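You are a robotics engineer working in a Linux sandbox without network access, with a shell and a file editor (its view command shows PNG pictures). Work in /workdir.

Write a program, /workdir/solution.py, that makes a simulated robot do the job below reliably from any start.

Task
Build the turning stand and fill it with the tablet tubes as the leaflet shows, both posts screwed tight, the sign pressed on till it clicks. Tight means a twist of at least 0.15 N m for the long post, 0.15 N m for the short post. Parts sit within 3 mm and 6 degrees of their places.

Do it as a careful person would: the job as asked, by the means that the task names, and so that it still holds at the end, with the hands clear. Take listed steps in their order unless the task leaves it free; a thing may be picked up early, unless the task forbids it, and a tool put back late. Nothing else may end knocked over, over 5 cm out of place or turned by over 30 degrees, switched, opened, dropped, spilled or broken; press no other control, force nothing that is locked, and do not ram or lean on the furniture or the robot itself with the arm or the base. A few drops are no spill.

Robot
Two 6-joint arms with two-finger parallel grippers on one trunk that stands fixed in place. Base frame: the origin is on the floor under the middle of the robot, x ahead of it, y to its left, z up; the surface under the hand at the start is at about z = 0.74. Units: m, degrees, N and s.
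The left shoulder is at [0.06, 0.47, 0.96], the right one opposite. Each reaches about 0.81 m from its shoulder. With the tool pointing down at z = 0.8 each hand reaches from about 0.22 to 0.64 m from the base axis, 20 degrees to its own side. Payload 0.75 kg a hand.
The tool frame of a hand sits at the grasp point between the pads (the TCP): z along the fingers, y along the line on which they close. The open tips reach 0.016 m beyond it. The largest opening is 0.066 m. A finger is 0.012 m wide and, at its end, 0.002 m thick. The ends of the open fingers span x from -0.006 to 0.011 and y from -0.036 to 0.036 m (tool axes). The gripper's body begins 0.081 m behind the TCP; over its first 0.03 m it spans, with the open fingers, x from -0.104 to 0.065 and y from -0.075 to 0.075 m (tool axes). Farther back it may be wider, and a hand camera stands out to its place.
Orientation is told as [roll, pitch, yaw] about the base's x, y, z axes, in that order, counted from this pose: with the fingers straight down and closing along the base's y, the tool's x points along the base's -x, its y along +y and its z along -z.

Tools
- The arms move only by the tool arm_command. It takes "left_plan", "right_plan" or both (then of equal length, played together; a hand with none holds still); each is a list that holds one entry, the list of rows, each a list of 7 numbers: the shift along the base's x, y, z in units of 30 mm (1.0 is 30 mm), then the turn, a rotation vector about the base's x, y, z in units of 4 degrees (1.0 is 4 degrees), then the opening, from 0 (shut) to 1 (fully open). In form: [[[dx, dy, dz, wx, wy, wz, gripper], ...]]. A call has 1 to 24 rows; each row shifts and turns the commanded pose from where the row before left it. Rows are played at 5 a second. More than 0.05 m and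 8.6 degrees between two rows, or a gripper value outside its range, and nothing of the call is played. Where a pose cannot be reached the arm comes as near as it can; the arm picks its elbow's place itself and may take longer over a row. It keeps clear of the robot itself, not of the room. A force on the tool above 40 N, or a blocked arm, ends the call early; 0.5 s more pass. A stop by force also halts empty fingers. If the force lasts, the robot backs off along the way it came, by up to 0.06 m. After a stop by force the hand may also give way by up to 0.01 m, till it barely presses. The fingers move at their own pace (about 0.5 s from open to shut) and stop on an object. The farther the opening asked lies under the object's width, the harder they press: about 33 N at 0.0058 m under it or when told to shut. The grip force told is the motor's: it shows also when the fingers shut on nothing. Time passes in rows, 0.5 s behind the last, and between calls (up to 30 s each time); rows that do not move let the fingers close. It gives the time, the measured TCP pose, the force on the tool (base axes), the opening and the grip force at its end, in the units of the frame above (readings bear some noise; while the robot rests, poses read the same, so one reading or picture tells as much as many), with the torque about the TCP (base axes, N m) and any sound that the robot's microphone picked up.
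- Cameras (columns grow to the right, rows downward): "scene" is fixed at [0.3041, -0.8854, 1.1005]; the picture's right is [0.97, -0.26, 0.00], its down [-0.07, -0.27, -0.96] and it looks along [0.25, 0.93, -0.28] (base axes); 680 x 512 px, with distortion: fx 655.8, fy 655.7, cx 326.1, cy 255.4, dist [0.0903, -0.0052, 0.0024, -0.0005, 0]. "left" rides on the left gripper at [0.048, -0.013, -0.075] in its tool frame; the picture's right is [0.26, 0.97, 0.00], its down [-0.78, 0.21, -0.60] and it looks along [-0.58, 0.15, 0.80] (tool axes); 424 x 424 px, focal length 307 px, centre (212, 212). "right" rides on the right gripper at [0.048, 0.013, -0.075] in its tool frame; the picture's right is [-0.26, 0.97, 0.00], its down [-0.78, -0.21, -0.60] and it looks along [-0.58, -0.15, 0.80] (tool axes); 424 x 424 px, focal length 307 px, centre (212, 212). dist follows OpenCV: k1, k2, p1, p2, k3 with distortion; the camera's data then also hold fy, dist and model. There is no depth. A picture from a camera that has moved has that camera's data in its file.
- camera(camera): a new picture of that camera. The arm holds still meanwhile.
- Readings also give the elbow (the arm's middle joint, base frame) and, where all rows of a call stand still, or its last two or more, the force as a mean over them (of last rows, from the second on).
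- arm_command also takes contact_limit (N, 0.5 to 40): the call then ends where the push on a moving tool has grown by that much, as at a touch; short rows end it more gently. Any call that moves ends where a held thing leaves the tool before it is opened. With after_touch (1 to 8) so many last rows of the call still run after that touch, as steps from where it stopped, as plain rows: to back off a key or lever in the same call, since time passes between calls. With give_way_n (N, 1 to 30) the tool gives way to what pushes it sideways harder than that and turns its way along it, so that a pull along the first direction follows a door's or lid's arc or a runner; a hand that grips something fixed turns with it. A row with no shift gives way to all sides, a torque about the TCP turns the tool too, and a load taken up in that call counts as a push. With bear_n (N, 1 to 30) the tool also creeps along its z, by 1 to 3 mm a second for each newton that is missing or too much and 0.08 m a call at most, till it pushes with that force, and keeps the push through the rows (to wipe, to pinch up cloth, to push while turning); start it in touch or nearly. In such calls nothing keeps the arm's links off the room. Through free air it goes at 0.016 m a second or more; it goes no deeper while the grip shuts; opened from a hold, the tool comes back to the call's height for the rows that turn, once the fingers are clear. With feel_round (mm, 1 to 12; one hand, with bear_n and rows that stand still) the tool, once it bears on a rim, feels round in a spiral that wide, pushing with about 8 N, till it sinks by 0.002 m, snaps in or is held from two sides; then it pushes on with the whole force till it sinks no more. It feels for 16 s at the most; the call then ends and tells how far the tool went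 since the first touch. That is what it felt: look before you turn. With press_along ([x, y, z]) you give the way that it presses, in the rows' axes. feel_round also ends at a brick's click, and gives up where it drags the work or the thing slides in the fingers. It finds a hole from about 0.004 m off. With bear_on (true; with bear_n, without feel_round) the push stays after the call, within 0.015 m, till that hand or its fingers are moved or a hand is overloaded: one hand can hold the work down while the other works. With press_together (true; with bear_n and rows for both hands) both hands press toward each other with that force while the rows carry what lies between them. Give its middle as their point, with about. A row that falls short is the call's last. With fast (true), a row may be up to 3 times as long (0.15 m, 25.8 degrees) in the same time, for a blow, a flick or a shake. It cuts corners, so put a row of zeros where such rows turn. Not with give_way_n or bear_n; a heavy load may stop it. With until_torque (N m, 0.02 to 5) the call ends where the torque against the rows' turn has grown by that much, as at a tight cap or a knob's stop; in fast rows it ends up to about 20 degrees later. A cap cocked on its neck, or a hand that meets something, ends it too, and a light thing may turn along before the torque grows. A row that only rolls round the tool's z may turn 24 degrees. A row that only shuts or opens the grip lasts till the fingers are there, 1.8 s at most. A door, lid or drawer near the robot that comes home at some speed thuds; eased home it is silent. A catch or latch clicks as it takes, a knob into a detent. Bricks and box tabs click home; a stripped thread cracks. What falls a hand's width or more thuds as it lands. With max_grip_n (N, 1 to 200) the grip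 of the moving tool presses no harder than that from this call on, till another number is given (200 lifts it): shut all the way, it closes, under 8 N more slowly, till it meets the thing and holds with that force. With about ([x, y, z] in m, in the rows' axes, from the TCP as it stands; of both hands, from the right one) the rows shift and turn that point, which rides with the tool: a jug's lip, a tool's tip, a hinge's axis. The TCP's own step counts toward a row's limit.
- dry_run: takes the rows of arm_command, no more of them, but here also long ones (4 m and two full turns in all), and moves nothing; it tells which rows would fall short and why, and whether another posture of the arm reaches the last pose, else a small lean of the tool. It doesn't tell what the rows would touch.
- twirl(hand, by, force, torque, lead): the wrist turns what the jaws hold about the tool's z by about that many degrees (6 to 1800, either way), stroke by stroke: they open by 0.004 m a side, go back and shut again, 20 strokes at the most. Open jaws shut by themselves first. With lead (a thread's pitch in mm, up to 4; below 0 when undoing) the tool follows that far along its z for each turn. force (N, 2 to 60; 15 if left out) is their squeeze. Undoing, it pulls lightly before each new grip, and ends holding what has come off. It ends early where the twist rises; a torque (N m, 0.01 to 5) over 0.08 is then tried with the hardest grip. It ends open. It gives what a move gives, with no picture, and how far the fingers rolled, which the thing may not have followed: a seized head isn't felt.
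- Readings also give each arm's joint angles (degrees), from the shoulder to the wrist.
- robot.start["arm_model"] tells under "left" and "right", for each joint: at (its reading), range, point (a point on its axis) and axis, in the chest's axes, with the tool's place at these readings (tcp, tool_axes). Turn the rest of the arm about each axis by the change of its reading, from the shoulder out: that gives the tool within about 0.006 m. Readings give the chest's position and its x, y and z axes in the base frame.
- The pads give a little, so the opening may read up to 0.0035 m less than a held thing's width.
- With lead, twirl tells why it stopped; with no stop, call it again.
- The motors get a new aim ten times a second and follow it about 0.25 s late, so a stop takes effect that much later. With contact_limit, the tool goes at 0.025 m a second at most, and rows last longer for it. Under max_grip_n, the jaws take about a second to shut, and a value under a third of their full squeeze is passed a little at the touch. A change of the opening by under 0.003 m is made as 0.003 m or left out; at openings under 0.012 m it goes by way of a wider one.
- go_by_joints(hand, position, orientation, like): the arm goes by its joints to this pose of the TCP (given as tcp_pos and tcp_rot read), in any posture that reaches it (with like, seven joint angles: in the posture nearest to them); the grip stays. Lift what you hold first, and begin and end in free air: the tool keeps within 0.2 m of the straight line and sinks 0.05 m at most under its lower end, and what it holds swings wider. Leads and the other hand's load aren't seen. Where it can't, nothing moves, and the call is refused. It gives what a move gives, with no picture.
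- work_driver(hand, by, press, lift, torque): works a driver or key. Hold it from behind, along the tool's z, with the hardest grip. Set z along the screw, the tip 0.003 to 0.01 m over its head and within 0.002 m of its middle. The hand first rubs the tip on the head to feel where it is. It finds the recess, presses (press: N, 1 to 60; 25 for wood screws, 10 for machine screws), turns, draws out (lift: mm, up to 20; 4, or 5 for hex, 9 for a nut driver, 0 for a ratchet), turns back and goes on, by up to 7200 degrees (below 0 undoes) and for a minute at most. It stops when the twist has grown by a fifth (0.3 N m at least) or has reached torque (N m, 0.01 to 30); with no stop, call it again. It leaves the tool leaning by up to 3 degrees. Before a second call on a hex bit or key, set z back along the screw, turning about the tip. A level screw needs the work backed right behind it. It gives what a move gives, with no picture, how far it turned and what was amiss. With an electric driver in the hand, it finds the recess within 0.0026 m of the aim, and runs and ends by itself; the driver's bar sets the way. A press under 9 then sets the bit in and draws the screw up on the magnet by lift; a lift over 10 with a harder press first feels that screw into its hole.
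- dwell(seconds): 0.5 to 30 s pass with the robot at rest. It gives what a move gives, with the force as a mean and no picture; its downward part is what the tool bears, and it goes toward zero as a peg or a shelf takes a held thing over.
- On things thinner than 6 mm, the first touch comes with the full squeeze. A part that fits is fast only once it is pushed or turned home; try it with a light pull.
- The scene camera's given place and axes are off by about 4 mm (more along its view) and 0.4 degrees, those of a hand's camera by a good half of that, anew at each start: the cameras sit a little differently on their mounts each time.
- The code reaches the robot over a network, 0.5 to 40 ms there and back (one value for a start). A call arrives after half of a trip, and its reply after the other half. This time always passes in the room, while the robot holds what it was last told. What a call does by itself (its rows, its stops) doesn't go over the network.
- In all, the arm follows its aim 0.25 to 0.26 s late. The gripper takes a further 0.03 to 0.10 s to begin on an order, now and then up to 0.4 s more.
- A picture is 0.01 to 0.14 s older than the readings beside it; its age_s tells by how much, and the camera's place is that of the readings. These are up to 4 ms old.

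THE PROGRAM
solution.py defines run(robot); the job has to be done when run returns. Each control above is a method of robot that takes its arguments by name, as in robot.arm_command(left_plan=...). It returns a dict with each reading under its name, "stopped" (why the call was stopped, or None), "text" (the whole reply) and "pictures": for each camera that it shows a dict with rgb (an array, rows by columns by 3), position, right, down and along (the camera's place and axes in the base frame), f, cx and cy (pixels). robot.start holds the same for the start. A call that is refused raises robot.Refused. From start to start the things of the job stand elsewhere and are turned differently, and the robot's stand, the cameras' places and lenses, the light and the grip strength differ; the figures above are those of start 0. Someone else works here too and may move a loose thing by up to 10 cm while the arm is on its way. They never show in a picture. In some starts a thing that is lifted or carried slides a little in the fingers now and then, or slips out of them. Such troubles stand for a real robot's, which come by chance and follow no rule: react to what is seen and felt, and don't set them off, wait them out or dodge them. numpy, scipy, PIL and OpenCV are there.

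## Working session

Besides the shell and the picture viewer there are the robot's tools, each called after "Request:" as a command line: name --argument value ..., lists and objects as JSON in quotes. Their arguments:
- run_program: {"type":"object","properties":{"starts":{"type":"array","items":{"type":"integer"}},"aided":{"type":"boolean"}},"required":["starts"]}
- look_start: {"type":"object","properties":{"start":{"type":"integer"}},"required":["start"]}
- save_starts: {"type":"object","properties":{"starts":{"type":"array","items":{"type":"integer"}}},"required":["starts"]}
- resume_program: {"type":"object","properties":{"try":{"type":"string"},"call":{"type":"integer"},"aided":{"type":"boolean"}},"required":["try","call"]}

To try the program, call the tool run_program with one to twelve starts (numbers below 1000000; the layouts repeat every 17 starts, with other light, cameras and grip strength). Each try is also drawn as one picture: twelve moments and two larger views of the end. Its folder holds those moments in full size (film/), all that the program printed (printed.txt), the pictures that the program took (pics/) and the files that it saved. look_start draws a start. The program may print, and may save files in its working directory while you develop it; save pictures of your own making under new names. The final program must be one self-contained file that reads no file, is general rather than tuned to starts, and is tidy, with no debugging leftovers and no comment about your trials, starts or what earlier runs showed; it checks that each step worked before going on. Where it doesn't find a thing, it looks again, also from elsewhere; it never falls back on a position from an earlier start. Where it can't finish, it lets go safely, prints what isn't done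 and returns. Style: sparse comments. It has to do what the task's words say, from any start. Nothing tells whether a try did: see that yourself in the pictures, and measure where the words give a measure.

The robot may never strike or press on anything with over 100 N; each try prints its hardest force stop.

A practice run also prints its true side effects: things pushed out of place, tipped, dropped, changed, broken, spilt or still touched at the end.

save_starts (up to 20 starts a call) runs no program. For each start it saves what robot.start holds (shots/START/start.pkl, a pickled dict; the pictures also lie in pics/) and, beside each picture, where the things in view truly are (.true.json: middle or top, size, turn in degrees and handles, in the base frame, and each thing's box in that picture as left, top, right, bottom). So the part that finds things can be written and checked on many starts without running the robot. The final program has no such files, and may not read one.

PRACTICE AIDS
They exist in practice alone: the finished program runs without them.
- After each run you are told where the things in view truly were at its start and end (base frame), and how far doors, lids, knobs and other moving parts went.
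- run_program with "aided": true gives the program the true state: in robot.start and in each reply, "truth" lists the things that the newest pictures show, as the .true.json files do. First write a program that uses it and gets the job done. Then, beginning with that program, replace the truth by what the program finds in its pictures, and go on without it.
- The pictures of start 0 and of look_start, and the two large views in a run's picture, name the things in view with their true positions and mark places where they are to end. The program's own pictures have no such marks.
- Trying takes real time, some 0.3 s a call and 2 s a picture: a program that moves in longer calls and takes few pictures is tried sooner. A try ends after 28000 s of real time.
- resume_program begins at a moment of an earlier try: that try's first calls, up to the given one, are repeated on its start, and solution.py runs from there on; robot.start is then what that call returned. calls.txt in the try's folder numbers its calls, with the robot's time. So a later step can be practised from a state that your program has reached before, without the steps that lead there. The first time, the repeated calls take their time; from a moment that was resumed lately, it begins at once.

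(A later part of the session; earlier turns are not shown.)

```bash
cd /workdir; cat src/c_view.py src/d_world.py
```

```text
# ---------------------------------------------------------------- the parts

CUP_RING = 45 * MM
CUPS = [CUP_RING * toward(a) for a in np.arange(5) * 72 * DEG]
# Upright cylinders in mm: x, y, radius, bottom, top, bore.
SHAPES = {
    "foot": [(0, 0, 70.2, 0, 14.5, 0), (0, 0, 6.1, 18, 64.6, 0), (0, 0, 3.8, 64.6, 76.5, 0)],
    "bearing": [(0, 0, 17.8, 0, 10, 6.3)],
    "turntable": [(0, 0, 66, 0, 3.2, 0), (0, 0, 12.6, 3.2, 37, 6.2)] + [(x / MM, y / MM, 17.6, 3.2, 21, 15.7) for x, y, _ in CUPS],
    "long post": [(0, 0, 12.4, 0, 90, 0), (0, 0, 5.9, 90, 126.7, 0), (0, 0, 3.8, 126.7, 138, 0)],
    "short post": [(0, 0, 12.4, 0, 75, 0), (0, 0, 5.9, 75, 88, 0)],
    "sign": [(0, 0, 26, 0, 44, 0)],
    "tube": [(0, 0, 14.2, 2, 85, 0)],
}


class Thing:
    def __init__(self, kind, colour):
        self.kind, self.colour = kind, colour
        self.name = f"{colour} {kind}"
        self.shape = np.array(SHAPES[kind]) * MM
        self.radius, self.height = self.shape[0, 2], self.shape[:, 4].max()
        self.parent, self.offset, self.missed, self.to_turn = None, None, 0, 0
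        self.last_seen = np.array([0.45, 0, TABLE])

    @property
    def known(self):
        return self.offset is not None

    @property
    def frame(self):
        return self.offset if self.parent is None else self.parent.frame @ self.offset

    @property
    def at(self):
        return self.frame[:3, 3]

    def distance(self, P):
        x, y, r, z0, z1, _ = self.shape.T[:, :, None]
        px, py, pz = local(self.frame, P).T
        side, end = np.hypot(px - x, py - y) - r, np.maximum(z0 - pz, pz - z1)
        return (np.hypot(np.maximum(side, 0), np.maximum(end, 0)) + np.minimum(np.maximum(side, end), 0)).min(0)

    def hides(self, eye, P, grow):
        """Which points it hides from the eye, all in its own frame."""
        x, y, r, z0, z1, bore = self.shape.T[:, :, None]
        length = norm(P - eye, axis=1)
        dx, dy, dz = (P - eye).T / length + 1e-9
        flat = dx * dx + dy * dy
        mid = ((x - eye[0]) * dx + (y - eye[1]) * dy) / flat
        miss = (x - eye[0]) ** 2 + (y - eye[1]) ** 2 - mid * mid * flat
        outer, inner = (np.sqrt(np.maximum(a * a - miss, 0) / flat) for a in (r + grow, (bore > 0) * (bore - grow)))
        a, b = (z0 - grow - eye[2]) / dz, (z1 + grow - eye[2]) / dz
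        near = np.maximum(np.maximum(mid - outer, np.minimum(a, b)), 0)
        far = np.minimum(np.minimum(mid + outer, np.maximum(a, b)), length)
        return ((far > near) & ((near < mid - inner) | (far > mid + inner))).any(0)

    def outline(self, eye, gap):
        """Points on its visible edges with their tangents and outward directions, all in its own frame."""
        parts = []
        for x, y, r, z0, z1, bore in self.shape:
            rims = [(r, z1, 1)] + [(bore, z1, -1)] * int(bore > 0)
            rims += [(r, z0, 1)] * int(z0 < 3 * MM and self.kind not in ("foot", "turntable"))
            for radius, z, out in rims:
                count = int(np.clip(2 * np.pi * radius / (gap * norm(eye - [x, y, z])), 10, 80))
                ring = circle(count)
                parts.append(np.c_[radius * ring + [x, y, z], np.cross(UP, ring), out * ring])
            away = np.hypot(eye[0] - x, eye[1] - y)
            if away > 1.1 * r:
                count = int(np.clip((z1 - z0) * away / (gap * norm(eye - [x, y, (z0 + z1) / 2]) ** 2), 1, 30))
                for side in (1, -1):
                    out = toward(heading(eye - [x, y, 0]) + side * np.arccos(r / away))
                    parts.append([[x + r * out[0], y + r * out[1], z0 + (z1 - z0) * (i + 0.5) / count, *UP, *out]
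                                  for i in range(count)])
        parts = np.vstack(parts)
        return np.split(parts[~self.hides(eye, parts[:, :3], -0.2 * MM)], 3, axis=1)


def circle(count):
    a = np.arange(count) * 2 * np.pi / count
    return np.c_[np.cos(a), np.sin(a), 0 * a]


# ---------------------------------------------------------------- pictures

FOCAL, CENTRE, SIZE = 307.0, 211.5, 424
OPPONENT = np.float32([[0.33, 0.34, 0.33], [1.2, -1.2, 0], [0.5, 0.5, -1]])
# Lower and upper bounds on log(red / green) and log(red / blue).
GREY = (-0.15, -0.25), (0.09, 0.17)
COLOURS = {"orange": ((0.18, 0.66), (0.8, 4)), "blue": ((-4, -4), (-0.2, -0.5)), "red": ((0.65, 0.5), (4, 4)),
           "brass": ((-0.05, 0.62), (0.35, 4)), "wood": ((0.04, 0.2), (0.3, 0.66)), "black": GREY, "white": GREY}
WIDTHS = (0.7, 1.5, 3, 6)
TRIALS = np.r_[np.zeros((1, 6)), np.random.default_rng(0).normal(size=(300, 6))]
Fit = collections.namedtuple("Fit", "frame match count info pull")


def sample(image, uv):
    flat = uv.reshape(-1, 2).astype(np.float32)
    grid = np.pad(flat, ((0, 256 - len(flat) % 256), (0, 0))).reshape(-1, 256, 2)
    values = cv2.remap(image, grid, None, cv2.INTER_LINEAR)
    return values.reshape(-1, *image.shape[2:])[:len(flat)].reshape(uv.shape[:-1] + image.shape[2:])


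def blur(image, sigma):
    return cv2.GaussianBlur(image, (0, 0), sigma)


def doubled(n):
    return np.stack([n[..., 0] ** 2 - n[..., 1] ** 2, 2 * n[..., 0] * n[..., 1]], -1)


class View:
    """A hand camera's picture."""

    def __init__(self, arm, rgb):
        self.arm, self.q, self.width, self.rgb = arm, arm.q, arm.width, np.asarray(rgb)
        smooth = blur(self.rgb.astype(np.float32), 0.7)
        self.chroma = np.log((smooth[..., :1] + 6) / (smooth[..., 1:] + 6))
        self.light = smooth.mean(2)
        self.linear = smooth ** 2.2
        gy, gx = np.gradient(smooth @ OPPONENT.T / (blur(self.light, 8)[..., None] + 15), axis=(0, 1))
        xx, xy, yy = (gx * gx).sum(2), (gx * gy).sum(2), (gy * gy).sum(2)
        self.grain = np.dstack([xx - yy, 2 * xy]) / (xx + yy + 0.04 ** 2)[..., None]
        self.blurred = {}
        self.place()

    def place(self):
        lens = self.arm.lens()
        self.frame = self.arm.true(self.q) @ lens
        self.eye = self.frame[:3, 3]
        fingers = np.zeros((SIZE, SIZE), np.uint8)
        for side in (1, -1):
            corners = local(lens, np.array([(x, side * (self.width / 2 + y), z) for z, *xs, thick in FINGER
                                            for x in xs for y in (0, thick)]))
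            uv = corners[:, :2] / np.maximum(corners[:, 2:], 2 * MM) * FOCAL + CENTRE
            cv2.fillConvexPoly(fingers, cv2.convexHull(uv.astype(np.int32)), 1)
        self.open = np.pad(1 - cv2.dilate(fingers, np.ones((11, 11)))[3:-3, 3:-3], 3).astype(np.float32)

    def project(self, P):
        c = local(self.frame, P)
        return np.clip(c[..., :2] / np.maximum(c[..., 2:], 1e-6), -5, 5) * FOCAL + CENTRE

    def rays(self, uv):
        d = np.c_[(uv - CENTRE) / FOCAL, np.ones(len(uv))] @ self.frame[:3, :3].T
        return d / norm(d, axis=1, keepdims=True)

    def smeared(self, width):
        if width not in self.blurred:
            self.blurred[width] = blur(self.grain, width) * float(np.hypot(1, width / 1.5))
        return self.blurred[width]

    def shows(self, colour):
        return (cv2.inRange(self.chroma, *COLOURS[colour]) > 0) * self.open

    def cover(self, things):
        mask = np.zeros((SIZE, SIZE), np.uint8)
        for thing in things:
            for x, y, r, z0, z1, _ in thing.shape:
                rims = apply(thing.frame, np.vstack([(r + 3 * MM) * circle(16) + [x, y, z] for z in (z0, z1)]))
                if local(self.frame, rims)[:, 2].min() > 0:
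                    cv2.fillConvexPoly(mask, cv2.convexHull(self.project(rims).astype(np.int32)), 1)
        return cv2.dilate(mask, np.ones((7, 7)))

    def sees(self, P, others=()):
        seen = sample(self.open, self.project(P)) > 0.5
        for other in others:
            T = other.frame
            middle = apply(T, other.height / 2 * UP) - self.eye
            near = seen & (norm(np.cross(P - self.eye, middle), axis=1)
                           < (other.radius + other.height / 2) * norm(P - self.eye, axis=1))
            if near.any():
                seen[near] = ~other.hides(local(T, self.eye), local(T, P[near]), 1.5 * MM)
        return seen

    def outline(self, thing, T, others=(), gap=3.5):
        """The thing's visible edge points, their pixels and outward normals."""
        P, along, out = thing.outline(local(T, self.eye), gap / FOCAL)
        seen = self.sees(apply(T, P), others)
        uv, ahead, beyond = (self.project(apply(T, (P + 1e-4 * d)[seen])) for d in (0, along, out))
        n = (ahead - uv) @ [[0, 1], [-1, 0]]
        n *= np.sign((n * (beyond - uv)).sum(1, keepdims=True)) / (norm(n, axis=1, keepdims=True) + 1e-12)
        return P[seen], uv, n

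    def flow(self, T, P):
        """Pixel motion of a thing's points for each part of a twist in its own frame."""
        W = apply(T, P)
        slope = np.stack([self.project(W + 1e-6 * e) - self.project(W) for e in T[:3, :3].T], -1) / 1e-6
        return np.concatenate([slope, np.cross(P[:, None], slope)], -1)

    def edges(self, uv, n, reach):
        """Distance along each normal to the best edge near by, and how well that edge runs along the outline."""
        s = np.arange(-reach - 2, reach + 2.1, 0.5)
        line = uv[:, None] + s[:, None] * n[:, None]
        profile = sum(sample(self.linear, line + k * (n @ [[0, 1], [-1, 0]])[:, None]) for k in (-1.2, 0, 1.2))
        profile = profile / np.sqrt(profile.mean(1, keepdims=True) + 1000) @ OPPONENT.T
        g = norm(profile[:, 3:] - profile[:, :-3], axis=2)
        s = (s[3:] + s[:-3]) / 2
        score = (g[:, 1:-1] >= g[:, :-2]) * (g[:, 1:-1] > g[:, 2:]) * np.sqrt(g[:, 1:-1]) * np.exp(-(s[1:-1] / reach) ** 2 / 2)
        i, k = score.argmax(1) + 1, np.arange(len(uv))
        a, b, c = g[k, i - 1], g[k, i], g[k, i + 1]
        offset = s[i] + 0.25 * np.clip((a - c) / np.minimum(a - 2 * b + c, -1e-6), -1, 1)
        sure = (sample(self.grain, uv + offset[:, None] * n) * doubled(n)).sum(1)
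        return offset, np.clip(sure, 0, 1) * (score.max(1) > 0)

    def fit(self, thing, T, cov, others):
        """Fits the outline of a thing believed at T. Returns a Fit, or None where too little of it shows."""
        P, uv, n = self.outline(thing, T, others)
        if len(P) < 12:
            return None
        values, vectors = np.linalg.eigh(cov)
        root = vectors * np.sqrt(np.maximum(values, 0))
        flow = self.flow(T, P) @ root
        pixels = np.sqrt((np.einsum("ki,kij->kj", n, flow) ** 2).sum(1).mean())
        x, scale, few = np.zeros(6), 1.3, slice(None, None, 1 + len(P) // 100)
        while scale * pixels > 1:
            grain = self.smeared(min(WIDTHS, key=lambda w: abs(w - scale * pixels / 4)))
            trials = x + scale * TRIALS
            moved = uv[few] + np.tensordot(trials, flow[few], (1, 2))
            score = (sample(grain, moved) * doubled(n[few])).sum(2).mean(1)
            x, scale = trials[np.argmax(score - 0.008 * (trials ** 2).sum(1))], scale / 2
        for reach in (2.5, 1.5):
            moved = T @ nudge(root @ x)
            P, uv, n = self.outline(thing, moved, others)
            if len(P) < 12:
                return None
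            per_mm = MM * FOCAL / norm(apply(moved, P) - self.eye, axis=1)
            offset, sure = self.edges(uv, n, np.hypot(reach, 0.5 * per_mm.mean()))
            slope = np.einsum("ki,kij->kj", n, self.flow(moved, P))
            offset = offset + slope @ root @ x
            # The picture as a whole may be shifted, and its edges may look a little swollen.
            flaws = np.c_[0.3 * n, 0.3 + 0.15 * per_mm]
            A, y = np.c_[slope @ root, flaws], np.r_[x, 0, 0, 0]
            for tolerance in (reach, 1.2, 1.0, 1.0):
                close = sure / (1 + ((offset - A @ y) / np.hypot(tolerance, 0.3 * per_mm)) ** 4)
                weight = close / (0.5 + close.sum() / 60)
                y = np.linalg.solve(A.T * weight @ A + np.eye(9), A.T * weight @ offset)
            x = y[:6]
        A = np.c_[slope, offset]
        mixed = A.T * weight @ flaws
        sums = A.T * weight @ A - mixed @ np.linalg.solve(flaws.T * weight @ flaws + np.eye(3), mixed.T)
        return Fit(T @ nudge(root @ x), close.mean(), len(P), sums[:6, :6], sums[:6, 6])


# ---------------------------------------------------------------- what is known of arms and parts

def spread(flat, up=0.0, tilt=0.0, spin=0.0):
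    return np.array([flat * MM, flat * MM, up * MM, tilt * DEG, tilt * DEG, spin * DEG])


def surprise(fit, expected):
    return fit.pull @ np.linalg.solve(fit.info + fit.info @ expected @ fit.info + np.eye(6), fit.pull)


def is_good(fit):
    return fit.match > 0.27 + 1.3 / np.sqrt(fit.count)


# How a thing may shift and turn between the pads, along the tool's axes.
SLIP = np.array([1.5 * MM, 0.2 * MM, 1.5 * MM, 0.4 * DEG, 2 * DEG, 0.4 * DEG])


class Tracker:
    """One Kalman filter over the errors of both arms and the poses of all parts."""

    def __init__(self, arms, things):
        self.arms, self.things = arms, things
        size = 0
        for node in arms + things:
            node.slots = size + np.arange(len(ARM_SPREAD) if node in arms else 6)
            size += len(node.slots)
        self.cov = np.diag(np.r_[ARM_SPREAD, ARM_SPREAD, np.zeros(6 * len(things))] ** 2)
        self.last_q = {arm: arm.q for arm in arms}

    def others(self, *but):
        return [t for t in self.things if t.known and t not in but]

    def put(self, thing, parent, offset, unsure):
        thing.parent, thing.offset, thing.missed = parent, offset, 0
        self.cov[thing.slots], self.cov[:, thing.slots] = 0, 0
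        self.loosen(thing, unsure)

    def loosen(self, thing, unsure):
        self.cov[np.ix_(thing.slots, thing.slots)] += self.doubt(thing, unsure)

    def lose(self, thing):
        thing.last_seen, thing.parent, thing.offset = thing.at, None, None

    def jolt(self, thing):
        """Allows for what a touch may have done to a part of the stand and to those under it."""
        self.loosen(thing, spread(1.5) if thing.parent is None else spread(0.6 if thing.kind == "tube" else 0.1, 0, 0.1, 4))
        if thing.parent:
            self.jolt(thing.parent)

    def doubt(self, thing, unsure):
        """A covariance from spreads along the thing's axes, or along the tool's for a thing in the hand."""
        root = (carry_twist(inv(thing.offset)) if thing.parent in self.arms else np.eye(6)) * unsure
        root[5] *= thing.kind == "turntable"
        return root @ root.T

    def drift(self, arm, q):
        moved, self.last_q[arm] = abs(q - self.last_q[arm]), q
        kept = 0.97 * np.exp(-moved / 0.8 - norm(moved[:5]) / 0.8)
        slots = arm.slots[PLAY]
        arm.errors[PLAY] *= kept
        self.cov[slots] *= kept[:, None]
        self.cov[:, slots] *= kept
        self.cov[slots, slots] += (1 - kept ** 2) * ARM_SPREAD[PLAY] ** 2

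    def twists(self, node):
        J = np.zeros((6, len(self.cov)))
        if isinstance(node, View):
            J[:, node.arm.slots] = node.arm.twists(node.q, camera=True)
        elif isinstance(node, Thing):
            J += self.twists(node.parent)
            J[:, node.slots] = carry_twist(node.frame)
        elif node is not None:
            J[:, node.slots] = node.twists(node.q)
        return J

    def correct(self, change):
        for arm in self.arms:
            arm.errors += change[arm.slots]
        for thing in self.others():
            thing.offset = thing.offset @ nudge(change[thing.slots])

    def observe(self, view):
        """Corrects everything by where the things show in the picture. Returns those that should show but do not."""
        self.drift(view.arm, view.q)
        absent = []
        for thing in sorted(self.others(), key=lambda t: (t.parent in self.arms, -t.radius)):
            if thing.parent in self.arms:
                slack = SLIP
                self.loosen(thing, SLIP / 4)
            else:
                slack = spread(1.5, 0, 0, 2) if thing.parent is None else spread(0.7, 0.5, 1, 8)
            view.place()
            H = carry_twist(inv(thing.frame)) @ (self.twists(thing) - self.twists(view))
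            expected = H @ self.cov @ H.T
            for stretch in (1, 3):
                fit = view.fit(thing, thing.frame, expected + self.doubt(thing, stretch * slack), self.others(thing))
                if not fit or is_good(fit) or fit.count < 30:
                    break
            if not fit or not is_good(fit):
                if fit and fit.count >= 35 and fit.match < 0.33:
                    thing.missed += 1
                    absent.append(thing)
                continue
            if surprise(fit, expected) > 25:
                expected = expected + self.doubt(thing, stretch * slack)
                if surprise(fit, expected) > 40 or fit.count < 30:
                    continue
                self.loosen(thing, stretch * slack)
            gain = self.cov @ H.T @ inv(np.eye(6) + fit.info @ expected)
            self.correct(gain @ fit.pull)
            self.cov -= gain @ fit.info @ H @ self.cov
            self.cov = (self.cov + self.cov.T) / 2
            thing.missed = 0
        view.place()
        return absent

    def calibrate(self, views):
        """Finds the arms' errors from features seen in two pictures. Returns where these features lie."""
        sift, matcher = cv2.SIFT_create(600, contrastThreshold=0.012), cv2.BFMatcher()
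        found = []
        for view in views:
            grey = view.rgb.astype(np.float32) @ np.float32([0.2, 0.4, 0.4])
            grey = np.clip(110 * grey / (blur(grey, 25) + 8), 0, 255).astype(np.uint8)
            keys, marks = sift.detectAndCompute(grey, cv2.erode(view.open, np.ones((15, 15))).astype(np.uint8))
            if len(keys) > 10:
                found.append((view, np.array([k.pt for k in keys]) - 0.25, marks))
        pairs = []
        for (a, uv_a, marks_a), (b, uv_b, marks_b) in itertools.combinations(found, 2):
            good = [(m.queryIdx, m.trainIdx) for m, n in matcher.knnMatch(marks_a, marks_b, k=2) if m.distance < 0.72 * n.distance]
            if len(good) > 3 and norm(a.eye - b.eye) > 0.05:
                i, j = np.transpose(good)
                pairs.append((a, b, uv_a[i], uv_b[j]))
        slots = np.concatenate([arm.slots for arm in self.arms])
        prior, total = inv(self.cov[np.ix_(slots, slots)]), np.zeros(len(slots))
        for scale in (30, 20, 14, 10, 7, 5, 3, 2, 1.5, 1.5, 1.5):
            info, pull, points = prior.copy(), -prior @ total, [np.zeros((0, 3))]
            twists = {view: self.twists(view)[:, slots] for view in views}
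            for a, b, uv_a, uv_b in pairs:
                ray_a, ray_b, across = a.rays(uv_a), b.rays(uv_b), b.eye - a.eye
                n = np.cross(ray_a, ray_b)
                sine = norm(n, axis=1) + 1e-9
                n /= sine[:, None]
                P = a.eye + ray_a * ((np.cross(across, ray_b) * n).sum(1) / sine)[:, None]
                gap = n @ across
                plausible = (sine > 0.1) & (P[:, 2] > TABLE - 0.02 - 6 * MM * scale) & (P[:, 2] < TABLE + 0.28)
                weight = plausible / (1 + (gap / (scale * MM)) ** 2) ** 2
                points.append(P[weight > 0.5])
                weight /= (max(scale / 3, 1.5) * MM) ** 2 * (1 + weight.sum() / 15)
                J = np.c_[n, np.cross(P, n)] @ (twists[b] - twists[a])
                info += J.T @ (J * weight[:, None])
                pull -= J.T @ (weight * gap)
            step = np.linalg.solve(info, pull)
            total += step
            self.correct(np.r_[step, np.zeros(len(self.cov) - len(step))])
            for view in views:
                view.place()
        self.cov[np.ix_(slots, slots)] = inv(prior + (info - prior) / 10)
        return np.vstack(points)
```

```bash
cd /workdir; cat src/e_find.py src/f_plan.py
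```

```text
# ---------------------------------------------------------------- finding parts

CELL = 3 * MM
GRID = np.stack(np.meshgrid(np.arange(0.2, 0.82, CELL), np.arange(-0.68, 0.68, CELL), TABLE, indexing="ij"), -1)[:, :, 0]


def likely_places(thing, views, count):
    """Poses at which most pictures show the thing's colour on its face but not around it."""
    hits, seen = 0, 0.5
    for view in views:
        both = sample(np.dstack([view.shows(thing.colour), view.open]), view.project(GRID + thing.shape[0, 4] * UP))
        hits, seen = hits + both[..., 0], seen + both[..., 1]
    reach = int((thing.radius + 15 * MM) / CELL)
    distance = CELL * np.hypot(*np.mgrid[-reach:reach + 1, -reach:reach + 1])
    face, around = distance < thing.radius, (distance > thing.radius + CELL) & (distance <= reach * CELL)
    score = cv2.filter2D(hits / seen, -1, face / face.sum() - 0.8 * around / around.sum())
    peaks = (score == ndimage.maximum_filter(score, reach)) & (score > 0.22)
    return [pose(p) for p in GRID[peaks][np.argsort(-score[peaks])[:count]]]


def examine(thing, T, views, others):
    """Fits the thing near T to the pictures. Returns how well it matches, and the pose."""
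    face = apply(T, 0.7 * thing.radius * circle(8) + thing.shape[0, 4] * UP)
    views = sorted((v for v in views if v.sees(face, others).mean() > 0.6), key=lambda v: norm(v.eye - T[:3, 3]))[:5]
    if thing.kind == "turntable":
        def along_edges(T):
            outlines = [(v, *v.outline(thing, T)) for v in views]
            return sum((sample(v.smeared(3), uv) * doubled(n)).sum() for v, _, uv, n in outlines)
        T = max((T @ pose(R=rz(a * DEG)) for a in range(0, 72, 8)), key=along_edges)
    spin = thing.kind == "turntable"
    for unsure in (spread(4, 0, 0, 6 * spin), spread(1.5, 0, 0, 2 * spin)):
        cov = np.diag(unsure ** 2)
        fits = list(filter(None, (view.fit(thing, T, cov, others) for view in views)))
        if not fits:
            return 0, T
        info, pull = (sum(getattr(f, name) * f.match ** 2 for f in fits) for name in ("info", "pull"))
        T = T @ nudge(cov @ np.linalg.solve(np.eye(6) + info @ cov, pull))
    return sum(f.match for f in fits) / (len(fits) + 0.3), T


def find(world, things, views):
    """Looks for the things on the table and enters those that it finds."""
    for name in dict.fromkeys(t.name for t in things):
        alike = [t for t in things if t.name == name]
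        tried = [examine(alike[0], T, views, world.others()) for T in likely_places(alike[0], views, 8)
                 if is_vacant(world, alike[0], T)]
        for match, T in sorted(tried, key=lambda found: -found[0]):
            if alike and match > 0.45 and is_vacant(world, alike[0], T):
                world.put(alike.pop(), None, T, spread(3, 0, 0, 3))


def is_vacant(world, thing, T):
    middle = apply(T, thing.shape[0, 4] / 2 * UP)[None]
    return all(other.distance(middle)[0] > thing.radius / 2 for other in world.others(thing))


class Clutter:
    """Whatever else stands on the table: the space through which no picture shows the table's wood."""
    STEP = 8 * MM
    CORNER = np.array([0.27, -0.76, TABLE + 12 * MM])
    SHAPE = (76, 190, 34)

    def __init__(self, views, things):
        P = self.CORNER + self.STEP * np.indices(self.SHAPE).reshape(3, -1).T
        wood = foreign = 0
        for view in views:
            table = cv2.medianBlur(view.shows("wood").astype(np.uint8), 9) * view.open
            rest = (view.open - table) * (1 - view.cover(things))
            both = sample(np.dstack([table, rest]), view.project(P))
            wood, foreign = wood + both[:, 0], foreign + both[:, 1]
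        self.front = min(thing.at[0] - thing.radius for thing in things)
        solid = ((foreign > 1.5) & (wood < 0.25 * foreign) & (P[:, 0] > self.front + 0.03)).reshape(self.SHAPE)
        solid = ndimage.binary_opening(np.logical_and.accumulate(ndimage.maximum_filter1d(solid, 2, 2), 2), np.ones((2, 2, 1)))
        self.gaps = self.STEP * (ndimage.distance_transform_edt(np.pad(~solid, ((0, 1), (0, 0), (0, 0)))) - 0.5)

    def distance(self, P):
        index = (P - self.CORNER) / self.STEP
        inside = np.clip(index, 0, np.subtract(self.SHAPE, 1))
        return ndimage.map_coordinates(self.gaps, inside.T, order=1) + self.STEP * norm(index - inside, axis=1)


# ---------------------------------------------------------------- planning

# Where a part is held, in mm: its width there, the place along the fingers, the fingertips' height over its bottom.
GRIPS = {"foot": (12, 8, 24), "bearing": (36, 14, 1.5), "turntable": (25, 11, 24), "long post": (25, 6, 64),
         "short post": (25, 6, 51), "sign": (52, 6, 20), "tube": (29, 6, 59)}
SLIGHT_TILTS = np.array([0, 10, -10, 18, -18, 26, -26, 35]) * DEG
ALL_TILTS = np.r_[SLIGHT_TILTS, np.array([-35, 45, -45, 55, 65]) * DEG]
# Balls round the gripper's rail, motor, wrist and cameras, in mm: x, y, z, radius.
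HAND_BALLS = MM * np.array([(x, y, -95, 19) for x in (-12, 12) for y in range(-63, 64, 18)]
                           + [(-12, 0, -122, 27), (12, 0, -122, 27), (0, 0, -150, 39), (0, 0, -175, 39),
                              (54, -14, -83, 22), (38, -7, -98, 19), (-88, 0, -111, 34), (-62, 0, -111, 34)])
Stance = collections.namedtuple("Stance", "cost arm hold")


def finger_balls():
    sections = np.transpose(FINGER[::-1])
    for z in np.arange(16, -80, -7) * MM:
        x0, x1, thick = (np.interp(z, sections[0], values) for values in sections[1:])
        for x, side in itertools.product(np.linspace(x0 + thick / 2, x1 - thick / 2, 3), (1, -1)):
            yield x, side * thick / 2, z, thick / 2


FINGER_BALLS = np.array(list(finger_balls()))


def hand_balls(arm, width):
    return np.vstack([FINGER_BALLS + np.sign(FINGER_BALLS) * [0, width / 2, 0, 0], HAND_BALLS * [1, arm.sign, 1, 1]])


def girth(thing):
    return GRIPS[thing.kind][0] * MM


def gape(thing):
    return min(girth(thing) + (11 if thing.kind == "tube" else 20) * MM, FULL_OPENING)


def headroom(thing):
    """How far the hand has to rise from its grasp to be clear above the thing."""
    return thing.height - GRIPS[thing.kind][2] * MM + 14 * MM


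def grasp(thing, tilt):
    """The tool's pose in the thing's frame."""
    _, pad, low = np.multiply(GRIPS[thing.kind], MM)
    hold = pose(R=ry(np.pi - tilt)) @ pose([-3 * MM * np.sin(tilt), 0, -pad])
    z, x0, x1, _ = FINGER[0]
    return shifted(hold, (low - apply(hold, np.array([[x0, 0, z], [x1, 0, z]]))[:, 2].min()) * UP)


def fits_hand(arm, thing, hold):
    balls = hand_balls(arm, gape(thing))
    return (thing.distance(apply(thing.frame @ hold, balls[:, :3])) > balls[:, 3]).all()


def strain(path):
    """Grows as joints come near their limits or the wrist turns far aside."""
    path = np.array(path)
    spare = np.minimum(path - JOINT_LOW, JOINT_HIGH - path).min(0)
    return np.exp(-spare / (10 * DEG)).sum() + 0.25 * abs(path[0, 3]) + 0.1 * abs(path[0, 5])


def off_line(P, a, b):
    """Distance on the table from P to the line between a and b."""
    P, a, b = (np.asarray(v)[..., :2] for v in (P, a, b))
    along = np.clip(((P - a) * (b - a)).sum(-1) / (((b - a) ** 2).sum(-1) + 1e-12), 0, 1)
    return norm(a + along[..., None] * (b - a) - P, axis=-1)


class Planner:
    def __init__(self, world, clutter):
        self.world, self.clutter = world, clutter

    def gaps(self, arm, path, width, obstacles, load=None):
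        """For each posture, the least distance from the arm and its load to anything else."""
        balls = hand_balls(arm, width)
        if load:
            skin = np.vstack([r * circle(8 + int(r / (4 * MM))) + [x, y, z] for x, y, r, z0, z1, _ in load.shape
                              for z in np.linspace(z0, z1, 2 + int((z1 - z0) / 0.02))])
            balls = np.vstack([balls, np.c_[apply(load.offset, skin), 0 * skin[:, 0]]])
        radii, P, base = np.r_[balls[:, 3], [45 * MM] * 8], [], arm.base()
        for q in path:
            T, joints, _ = arm.links(q + arm.errors[6:12])
            P.append(apply(base, np.vstack([apply(T, balls[:, :3]), np.linspace(joints[2], joints[3], 8)])))
        P = np.vstack(P)
        gap = np.minimum(self.clutter.distance(P), P[:, 2] - TABLE + 4 * MM)
        for thing in obstacles:
            off = P - apply(thing.frame, thing.height / 2 * UP)
            near = np.einsum("ij,ij->i", off, off) < (np.hypot(thing.radius, thing.height / 2) + 0.075) ** 2
            if near.any():
                gap[near] = np.minimum(gap[near], thing.distance(P[near]))
        return (gap.reshape(len(path), -1) - radii).min(1)

    def stance(self, arm, thing, T, hold, sweep, obstacles=None):
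        """The best turn of a hold about the axis of the thing at T. sweep gives the tool's poses that must be free."""
        if norm(T[:3, 3] - arm.shoulder) > 0.85:
            return None
        obstacles = self.world.others(thing) if obstacles is None else obstacles
        options, best = [], None
        for angle in np.arange(0, 360, 12) * DEG:
            turned = pose(R=rz(angle)) @ hold
            tools = sweep(T @ turned)
            if all(norm(tool[:3, 3] - HAND * tool[:3, 2] - arm.shoulder) < 0.62 for tool in tools):
                path = [arm.solve(tool) for tool in tools]
                if all(q is not None for q in path) and np.ptp(path, axis=0).max() < 100 * DEG:
                    options.append((strain(path) + 1.5 * (1 + tools[0][2, 2]) + 5 * abs(tools[0][2, 1]), turned, path))
        for cost, turned, path in sorted(options, key=lambda option: option[0]):
            if best and cost > best.cost:
                break
            gap = self.gaps(arm, path, gape(thing), obstacles).min()
            cost += 3 * np.exp(-gap / (5 * MM))
            if gap > 2 * MM and (not best or cost < best.cost):
                best = Stance(cost, arm, turned)
        return best

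    def stances(self, thing, T, ways, rise, obstacles=None):
        """For each of the ways (an arm and a tilt) that works, the best stance from which to come down on the thing at T."""
        found = {(arm, tilt): self.stance(arm, thing, T, grasp(thing, tilt), rising(rise), obstacles)
                 for arm, tilt in ways if fits_hand(arm, thing, grasp(thing, tilt))}
        return {way: stance for way, stance in found.items() if stance}

    def route(self, arm, goal, load):
        """Joint waypoints to the goal that keep clear of everything, or None."""
        obstacles, width = self.world.others(load), max(arm.width, arm.opening)
        ends = [arm.q, goal]
        end_gaps = self.gaps(arm, ends, width, obstacles, load)
        end_places = np.array([arm.told(q)[:3, 3] for q in ends])
        detours = np.array([(0, -up - back, 1.2 * back, 0, up - 0.2 * back, 0)
                            for up in (0, 7, 15, 25, 38) for back in (0, 20, 45)]) * DEG
        nodes = [np.clip(q + d, np.minimum(JOINT_LOW, q), np.maximum(JOINT_HIGH - 4 * DEG, q)) for q in ends for d in detours]

        @functools.cache
        def spare(i, j):
            path = np.linspace(nodes[i], nodes[j], 3 + int(effort(nodes[i] - nodes[j]) / 0.025))
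            places = np.array([arm.told(q)[:3, 3] for q in path])
            wanted = (end_gaps - 3 * MM + 0.15 * norm(places[:, None] - end_places, axis=2)).min(1)
            return (self.gaps(arm, path, width, obstacles, load) - np.minimum(wanted, 25 * MM)).min()

        last = len(detours)
        routes = [list(dict.fromkeys([0, i, last + j, last])) for i in range(last) for j in range(last)]
        routes.sort(key=lambda r: sum(0.15 + effort(nodes[i] - nodes[j]) for i, j in zip(r, r[1:])))
        for allowed in (0, -5 * MM):
            for route in routes:
                if all(spare(i, j) > allowed for i, j in zip(route, route[1:])):
                    return [nodes[i] for i in route[1:]]
        return None

    def in_reach(self, arm, P, site, reach):
        """Whether the arm gets to places P past a stand at the site."""
        return (norm((P - arm.shoulder)[..., :2], axis=-1) < reach) & (off_line(site, arm.shoulder, P) > 0.115)

    def in_the_way(self, thing, P, foot, site):
        blocks = off_line(P, foot.at, site) < foot.radius + thing.radius + 8 * MM
        if thing.name in ("brass bearing", "orange turntable"):
            return blocks
        return blocks | ~np.any([self.in_reach(arm, P, site, 0.78) for arm in self.world.arms], 0)

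    def free_table(self, radius, step):
        P = np.array([(x, y, TABLE) for x in np.arange(self.clutter.front + radius, 0.68, step) for y in np.arange(-0.5, 0.5, step)])
        return P[self.clutter.distance(P + 12 * MM * UP) > radius + 0.06]

    def sites(self, foot):
        """Places for the stand, best first: one hand has to reach straight down on its top, the other at a slant."""
        P = self.free_table(foot.radius - 0.01, 0.01)
        left, right = (norm((P - arm.shoulder)[:, :2], axis=1) for arm in self.world.arms)
        cost = 2 * norm(P - foot.at, axis=1) + 25 * np.maximum(left - 0.6, 0) + 25 * np.maximum(right - 0.63, 0)
        for thing in self.world.others(foot):
            cost += self.in_the_way(thing, thing.at, foot, P) + np.exp(-(norm(P - thing.at, axis=1) - thing.radius) ** 2 / 0.01) / 3
        fit = np.minimum(left, right) < 0.51
        return P[fit][np.argsort(cost[fit])]

    def spots(self, thing, foot, site):
        """Free places on the table from which the thing can go straight to the stand, best first."""
        P = self.free_table(thing.radius + 0.01, 0.02)
        room = np.min([other.distance(P + 5 * MM * UP) for other in self.world.others(thing)], 0) - thing.radius
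        handy = [self.in_reach(arm, P, site, 0.63) for arm in self.world.arms
                 if norm((site - arm.shoulder)[:2]) < (0.69 if thing.kind == "tube" else 0.63)]
        fit = (room > 0.025) & np.any(handy, 0) & (off_line(P, foot.at, site) > foot.radius + thing.radius + 0.03)
        fit &= norm(P - thing.at, axis=1) > 0.05
        cost = (norm((P - thing.at)[:, :2], axis=1) + 0.5 * np.exp(-room / 0.03)
                + 3 * np.maximum(0.16 + thing.radius - norm(P - site, axis=1), 0))
        return P[fit][np.argsort(cost[fit])]


def effort(change):
    return norm(change * [0.55, 0.55, 0.4, 0.22, 0.22, 0.11])


def rising(height):
    return lambda tool: [shifted(tool, h * UP) for h in np.linspace(0, height, 3)]
```

```bash
cd /workdir; cat src/g_hands.py
```

```text
# ---------------------------------------------------------------- looking, taking and putting

PITCH = 1.25 * MM / (360 * DEG)
PARK = np.array([0, -25, 110, 0, 85, 0]) * DEG
# Lookouts of the left hand, mirrored for the right: its x and y, the x and y that it looks at, its roll.
LOOKOUTS = [(0.30, 0.12, 0.42, -0.03, 15), (0.44, 0.14, 0.56, 0.00, -70), (0.52, 0.17, 0.54, 0.10, -145),
            (0.57, 0.30, 0.58, 0.26, -120), (0.56, 0.48, 0.56, 0.42, -80), (0.30, 0.44, 0.42, 0.46, 0),
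            (0.42, 0.34, 0.56, 0.46, 60), (0.44, 0.26, 0.40, 0.28, 130), (0.32, 0.30, 0.48, 0.20, 0)]


class Setback(Exception):
    """Something did not work this time."""


class Seat(collections.namedtuple("Seat", "parent offset depth proud", defaults=(0, 0))):
    """Where a thing's bottom belongs, on a part or on the table. It enters at depth above that and rests at proud."""

    @property
    def frame(self):
        return pose(self.offset) if self.parent is None else self.parent.frame @ pose(self.offset)

    def rise(self, thing):
        return max(self.depth + 18 * MM, headroom(thing))


def looking_at(arm, at, target, roll):
    T = pose(at, rz(heading(at - arm.shoulder)) @ ry(np.pi) @ rz(roll))
    for _ in range(4):
        eye = T @ arm.lens()
        T = pose(at, swing(eye[:3, 2], target - eye[:3, 3]) @ T[:3, :3])
    return arm.solve(T)


def circling(arm, target):
    """Postures from which the camera sees a place on the table from several sides."""
    out = (target - arm.shoulder) * [1, 1, 0]
    places = [arm.shoulder * [1, 1, 0] + np.clip(norm(out) - back, 0.25, 0.55) * toward(heading(out) + side) + (TABLE + up) * UP
              for back, side, up in ((0.08, 0, 0.24), (0.02, 0.22, 0.26), (0.02, -0.22, 0.26), (0.16, -0.25, 0.24), (0.16, 0.25, 0.24), (0.05, 0, 0.33))]
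    return [q for q in (looking_at(arm, at, target, 0) for at in places) if q is not None]


def lookouts(arm, height):
    found = (looking_at(arm, np.array([x, y * arm.sign, TABLE + height]), np.array([tx, ty * arm.sign, TABLE]), roll * DEG * arm.sign)
             for x, y, tx, ty, roll in LOOKOUTS)
    return [q for q in found if q is not None]


class Hands:
    def __init__(self, robot, things):
        self.robot = robot
        self.arms = [Arm(robot, side) for side in ("left", "right")]
        self.world = Tracker(self.arms, things)
        self.planner = None
        self.busy = None

    def picture(self, arm):
        return View(arm, self.robot.camera(camera=arm.side)["pictures"][arm.side]["rgb"])

    def look(self, arm, *needed):
        view = self.picture(arm)
        for thing in set(self.world.observe(view)) & set(needed):
            thing.missed += 1
            raise Setback(f"the {thing.name} is not where it was")
        return view

    def survey(self):
        views = []
        for arm in self.arms:
            views.append(self.picture(arm))
            arm.renew_aim()
            arm.travel(PARK)
        for height in (0.31, 0.27, 0.34):
            for arm in self.arms:
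                for q in lookouts(arm, height):
                    arm.travel(q)
                    views.append(self.picture(arm))
                arm.travel(PARK)
            if not self.world.others():
                self.world.calibrate(views)
            find(self.world, [t for t in self.world.things if not t.known], views)
            for view in views:
                self.world.observe(view)
            for view in views:
                view.place()
            if all(t.known for t in self.world.things):
                break
        if not self.world.others():
            raise Setback("no part is to be seen")
        self.planner = Planner(self.world, Clutter(views, self.world.others()))

    def load_of(self, arm):
        return next((t for t in self.world.others() if t.parent is arm), None)

    def check(self, arm, moved=True):
        load = self.load_of(arm)
        if load and arm.width < girth(load) - 7 * MM:
            self.world.lose(load)
            raise Setback(f"the {load.name} slipped out")
        if not moved:
            raise Setback(f"the {arm.side} arm was stopped: {arm.reply['stopped'] or 'out of reach'}")

    def go(self, arm, q):
        if self.busy not in (None, arm):
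            self.go(self.busy, PARK)
        self.busy = arm
        route = self.planner.route(arm, q, self.load_of(arm))
        if route is None:
            raise Setback(f"the {arm.side} arm has no free way")
        if not arm.aim_known:
            arm.renew_aim()
        for waypoint in route:
            self.check(arm, arm.travel(waypoint))

    def line(self, arm, T, step=8 * MM, **options):
        self.check(arm, arm.line(T, step, **options))

    def farthest(self, arm, T, way):
        """The farthest pose along the way from T that the arm can take freely."""
        path = list(itertools.takewhile(lambda q: q is not None, (arm.solve(shifted(T, s * way)) for s in np.linspace(0, 1, 9))))
        if not path:
            return T
        load = self.load_of(arm)
        gaps = self.planner.gaps(arm, path, max(arm.width, arm.opening), self.world.others(load))
        free = np.logical_and.accumulate(gaps > min(gaps[0] - 3 * MM, 6 * MM)).sum()
        return shifted(T, (free - 1) / 8 * way)

    def come_over(self, arm, T):
        """Goes to where the camera has T before it."""
        q = arm.solve(self.farthest(arm, T, -0.06 * T[:3, 2]))
        if q is None:
            raise Setback(f"the {arm.side} arm does not reach")
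        self.go(arm, q)

    def align(self, arm, target, tolerance, needed, point=np.zeros(3)):
        """Looks and corrects until a point on the tool is where the target pose has it."""
        def error():
            return norm((apply(arm.frame, point) - apply(target(), point)) * [1, 1, 0.4])

        for _ in range(4):
            self.look(arm, *needed)
            if error() < 1.3 * tolerance:
                return
            for _ in range(6):
                q = arm.solve(target())
                self.check(arm, q is not None and arm.follow([q]))
                if error() < tolerance:
                    break
        if error() > 3 * tolerance:
            raise Setback(f"the {arm.side} hand does not settle")

    def reach_round(self, thing, arm, hold):
        """Brings the open fingers round the thing."""
        arm.opening = gape(thing)
        above = headroom(thing) * UP
        self.come_over(arm, shifted(thing.frame @ hold, above))
        for lift in (above, 0):
            self.look(arm, thing)
            self.line(arm, shifted(thing.frame @ hold, lift))
        self.align(arm, lambda: thing.frame @ hold, 0.9 * MM, [thing])

    def take(self, thing, arm, hold):
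        self.reach_round(thing, arm, hold)
        arm.grip(0)
        if not -5 * MM < arm.width - girth(thing) < 3 * MM:
            arm.grip(gape(thing))
            raise Setback(f"the fingers missed the {thing.name}")
        offset = inv(arm.frame) @ thing.frame
        pinch = apply(offset, hold[2, 3] * UP)
        squared = pose(pinch * [1, 0, 1], swing(offset[:3, 2], offset[:3, 2] * [1, 0, 1])) @ pose(-pinch)
        self.world.put(thing, arm, squared @ offset, SLIP + spread(0.3))

    def let_go(self, arm, seat):
        thing = self.load_of(arm)
        arm.follow([arm.q], learn=False)
        spin = rz(heading((inv(seat.frame) @ thing.frame)[:3, 0]))
        arm.grip(gape(thing))
        if seat.parent is None:
            self.world.put(thing, None, pose([*thing.at[:2], TABLE], spin), spread(2.5, 0, 0, 3))
        else:
            play = 0.8 if thing.kind == "tube" else 0.3
            self.world.put(thing, seat.parent, pose(seat.offset + seat.proud * UP, spin), spread(play, 0.3, 0.3, 4))
            thing.to_turn = seat.proud / PITCH
        self.withdraw(arm, headroom(thing))

    def withdraw(self, arm, rise):
        self.line(arm, self.farthest(arm, arm.frame, rise * UP))
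        self.line(arm, self.farthest(arm, arm.frame, -0.06 * arm.frame[:3, 2]), 15 * MM)
        self.look(arm)

    def carry(self, thing, stance, seat):
        arm = stance.arm
        self.take(thing, arm, stance.hold)
        self.line(arm, self.farthest(arm, arm.frame, 0.11 * UP), 12 * MM)
        self.look(arm)
        self.put(arm, seat)

    def put(self, arm, seat):
        thing = self.load_of(arm)
        stance = self.planner.stance(arm, thing, seat.frame, inv(thing.offset), rising(seat.rise(thing)))
        if not stance:
            raise Setback(f"the {thing.name} cannot be put in place as it is held")
        spin = stance.hold @ thing.offset

        def over(height):
            return seat.frame @ pose(height * UP) @ spin @ inv(thing.offset)

        def height():
            return local(seat.frame, thing.at)[2]

        self.come_over(arm, over(seat.depth + 18 * MM))
        self.look(arm)
        for attempt in range(4):
            self.line(arm, over(seat.depth + 4 * MM))
            if seat.parent is None:
                self.look(arm)
                self.line(arm, over(-1.5 * MM), 3 * MM, learn=False)
                return self.let_go(arm, seat)
            self.align(arm, lambda: over(seat.depth + 4 * MM), (0.55 if seat.proud else 0.75) * MM, [seat.parent], thing.offset[:3, 3])
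            proud = seat.proud
            for stop in [h for h in (seat.depth - 7 * MM, seat.depth - 20 * MM) if h > proud + 4 * MM] + [proud - 1.5 * MM]:
                self.line(arm, over(stop), 4 * MM, learn=False)
                if height() > max(stop, proud) + 3.5 * MM and attempt > 0:
                    self.check(arm, arm.feel_in() or True)
                if height() > max(stop, proud) + 3.5 * MM:
                    break
            self.world.jolt(seat.parent)
            self.look(arm)
            if height() < proud + 3 * MM:
                return self.let_go(arm, seat)
            self.line(arm, shifted(arm.frame, (seat.depth + 8 * MM - height()) * UP), learn=False)
            if not arm.aim_known:
                arm.renew_aim()
            self.world.jolt(seat.parent)
            self.look(arm)
        raise Setback(f"the {thing.name} does not go in")

    def set_down(self, arm, spots):
        thing = self.load_of(arm)
        for spot in spots[:150]:
            if self.planner.stance(arm, thing, pose(spot), inv(thing.offset), rising(headroom(thing))):
                return self.put(arm, Seat(None, spot))
        raise Setback(f"there is no place to set the {thing.name} down")

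    def search(self):
        """Looks for what is missing: first round where it was, then over the whole table."""
        def missing():
            return [t for t in self.world.things if not t.known]

        last = missing()[0].last_seen * [1, 1, 0] + TABLE * UP
        arms = sorted(self.arms, key=lambda arm: (bool(self.load_of(arm)), norm(last - arm.shoulder)))
        postures = [(arms[0], q) for q in circling(arms[0], last)] + [(arm, q) for arm in arms for q in lookouts(arm, 0.31)]
        views = []
        for arm, q in postures:
            load = self.load_of(arm)
            arm.opening = arm.opening if load else FULL_OPENING
            if self.planner.gaps(arm, [q], FULL_OPENING, self.world.others(load), load)[0] > 0.025:
                self.go(arm, q)
                views.append(self.look(arm))
                if len(views) % 3 == 0:
                    find(self.world, missing(), views)
                    if not missing():
                        return
        find(self.world, missing(), views)
        if missing():
            raise Setback(f"the {missing()[0].name} is nowhere to be seen")
```

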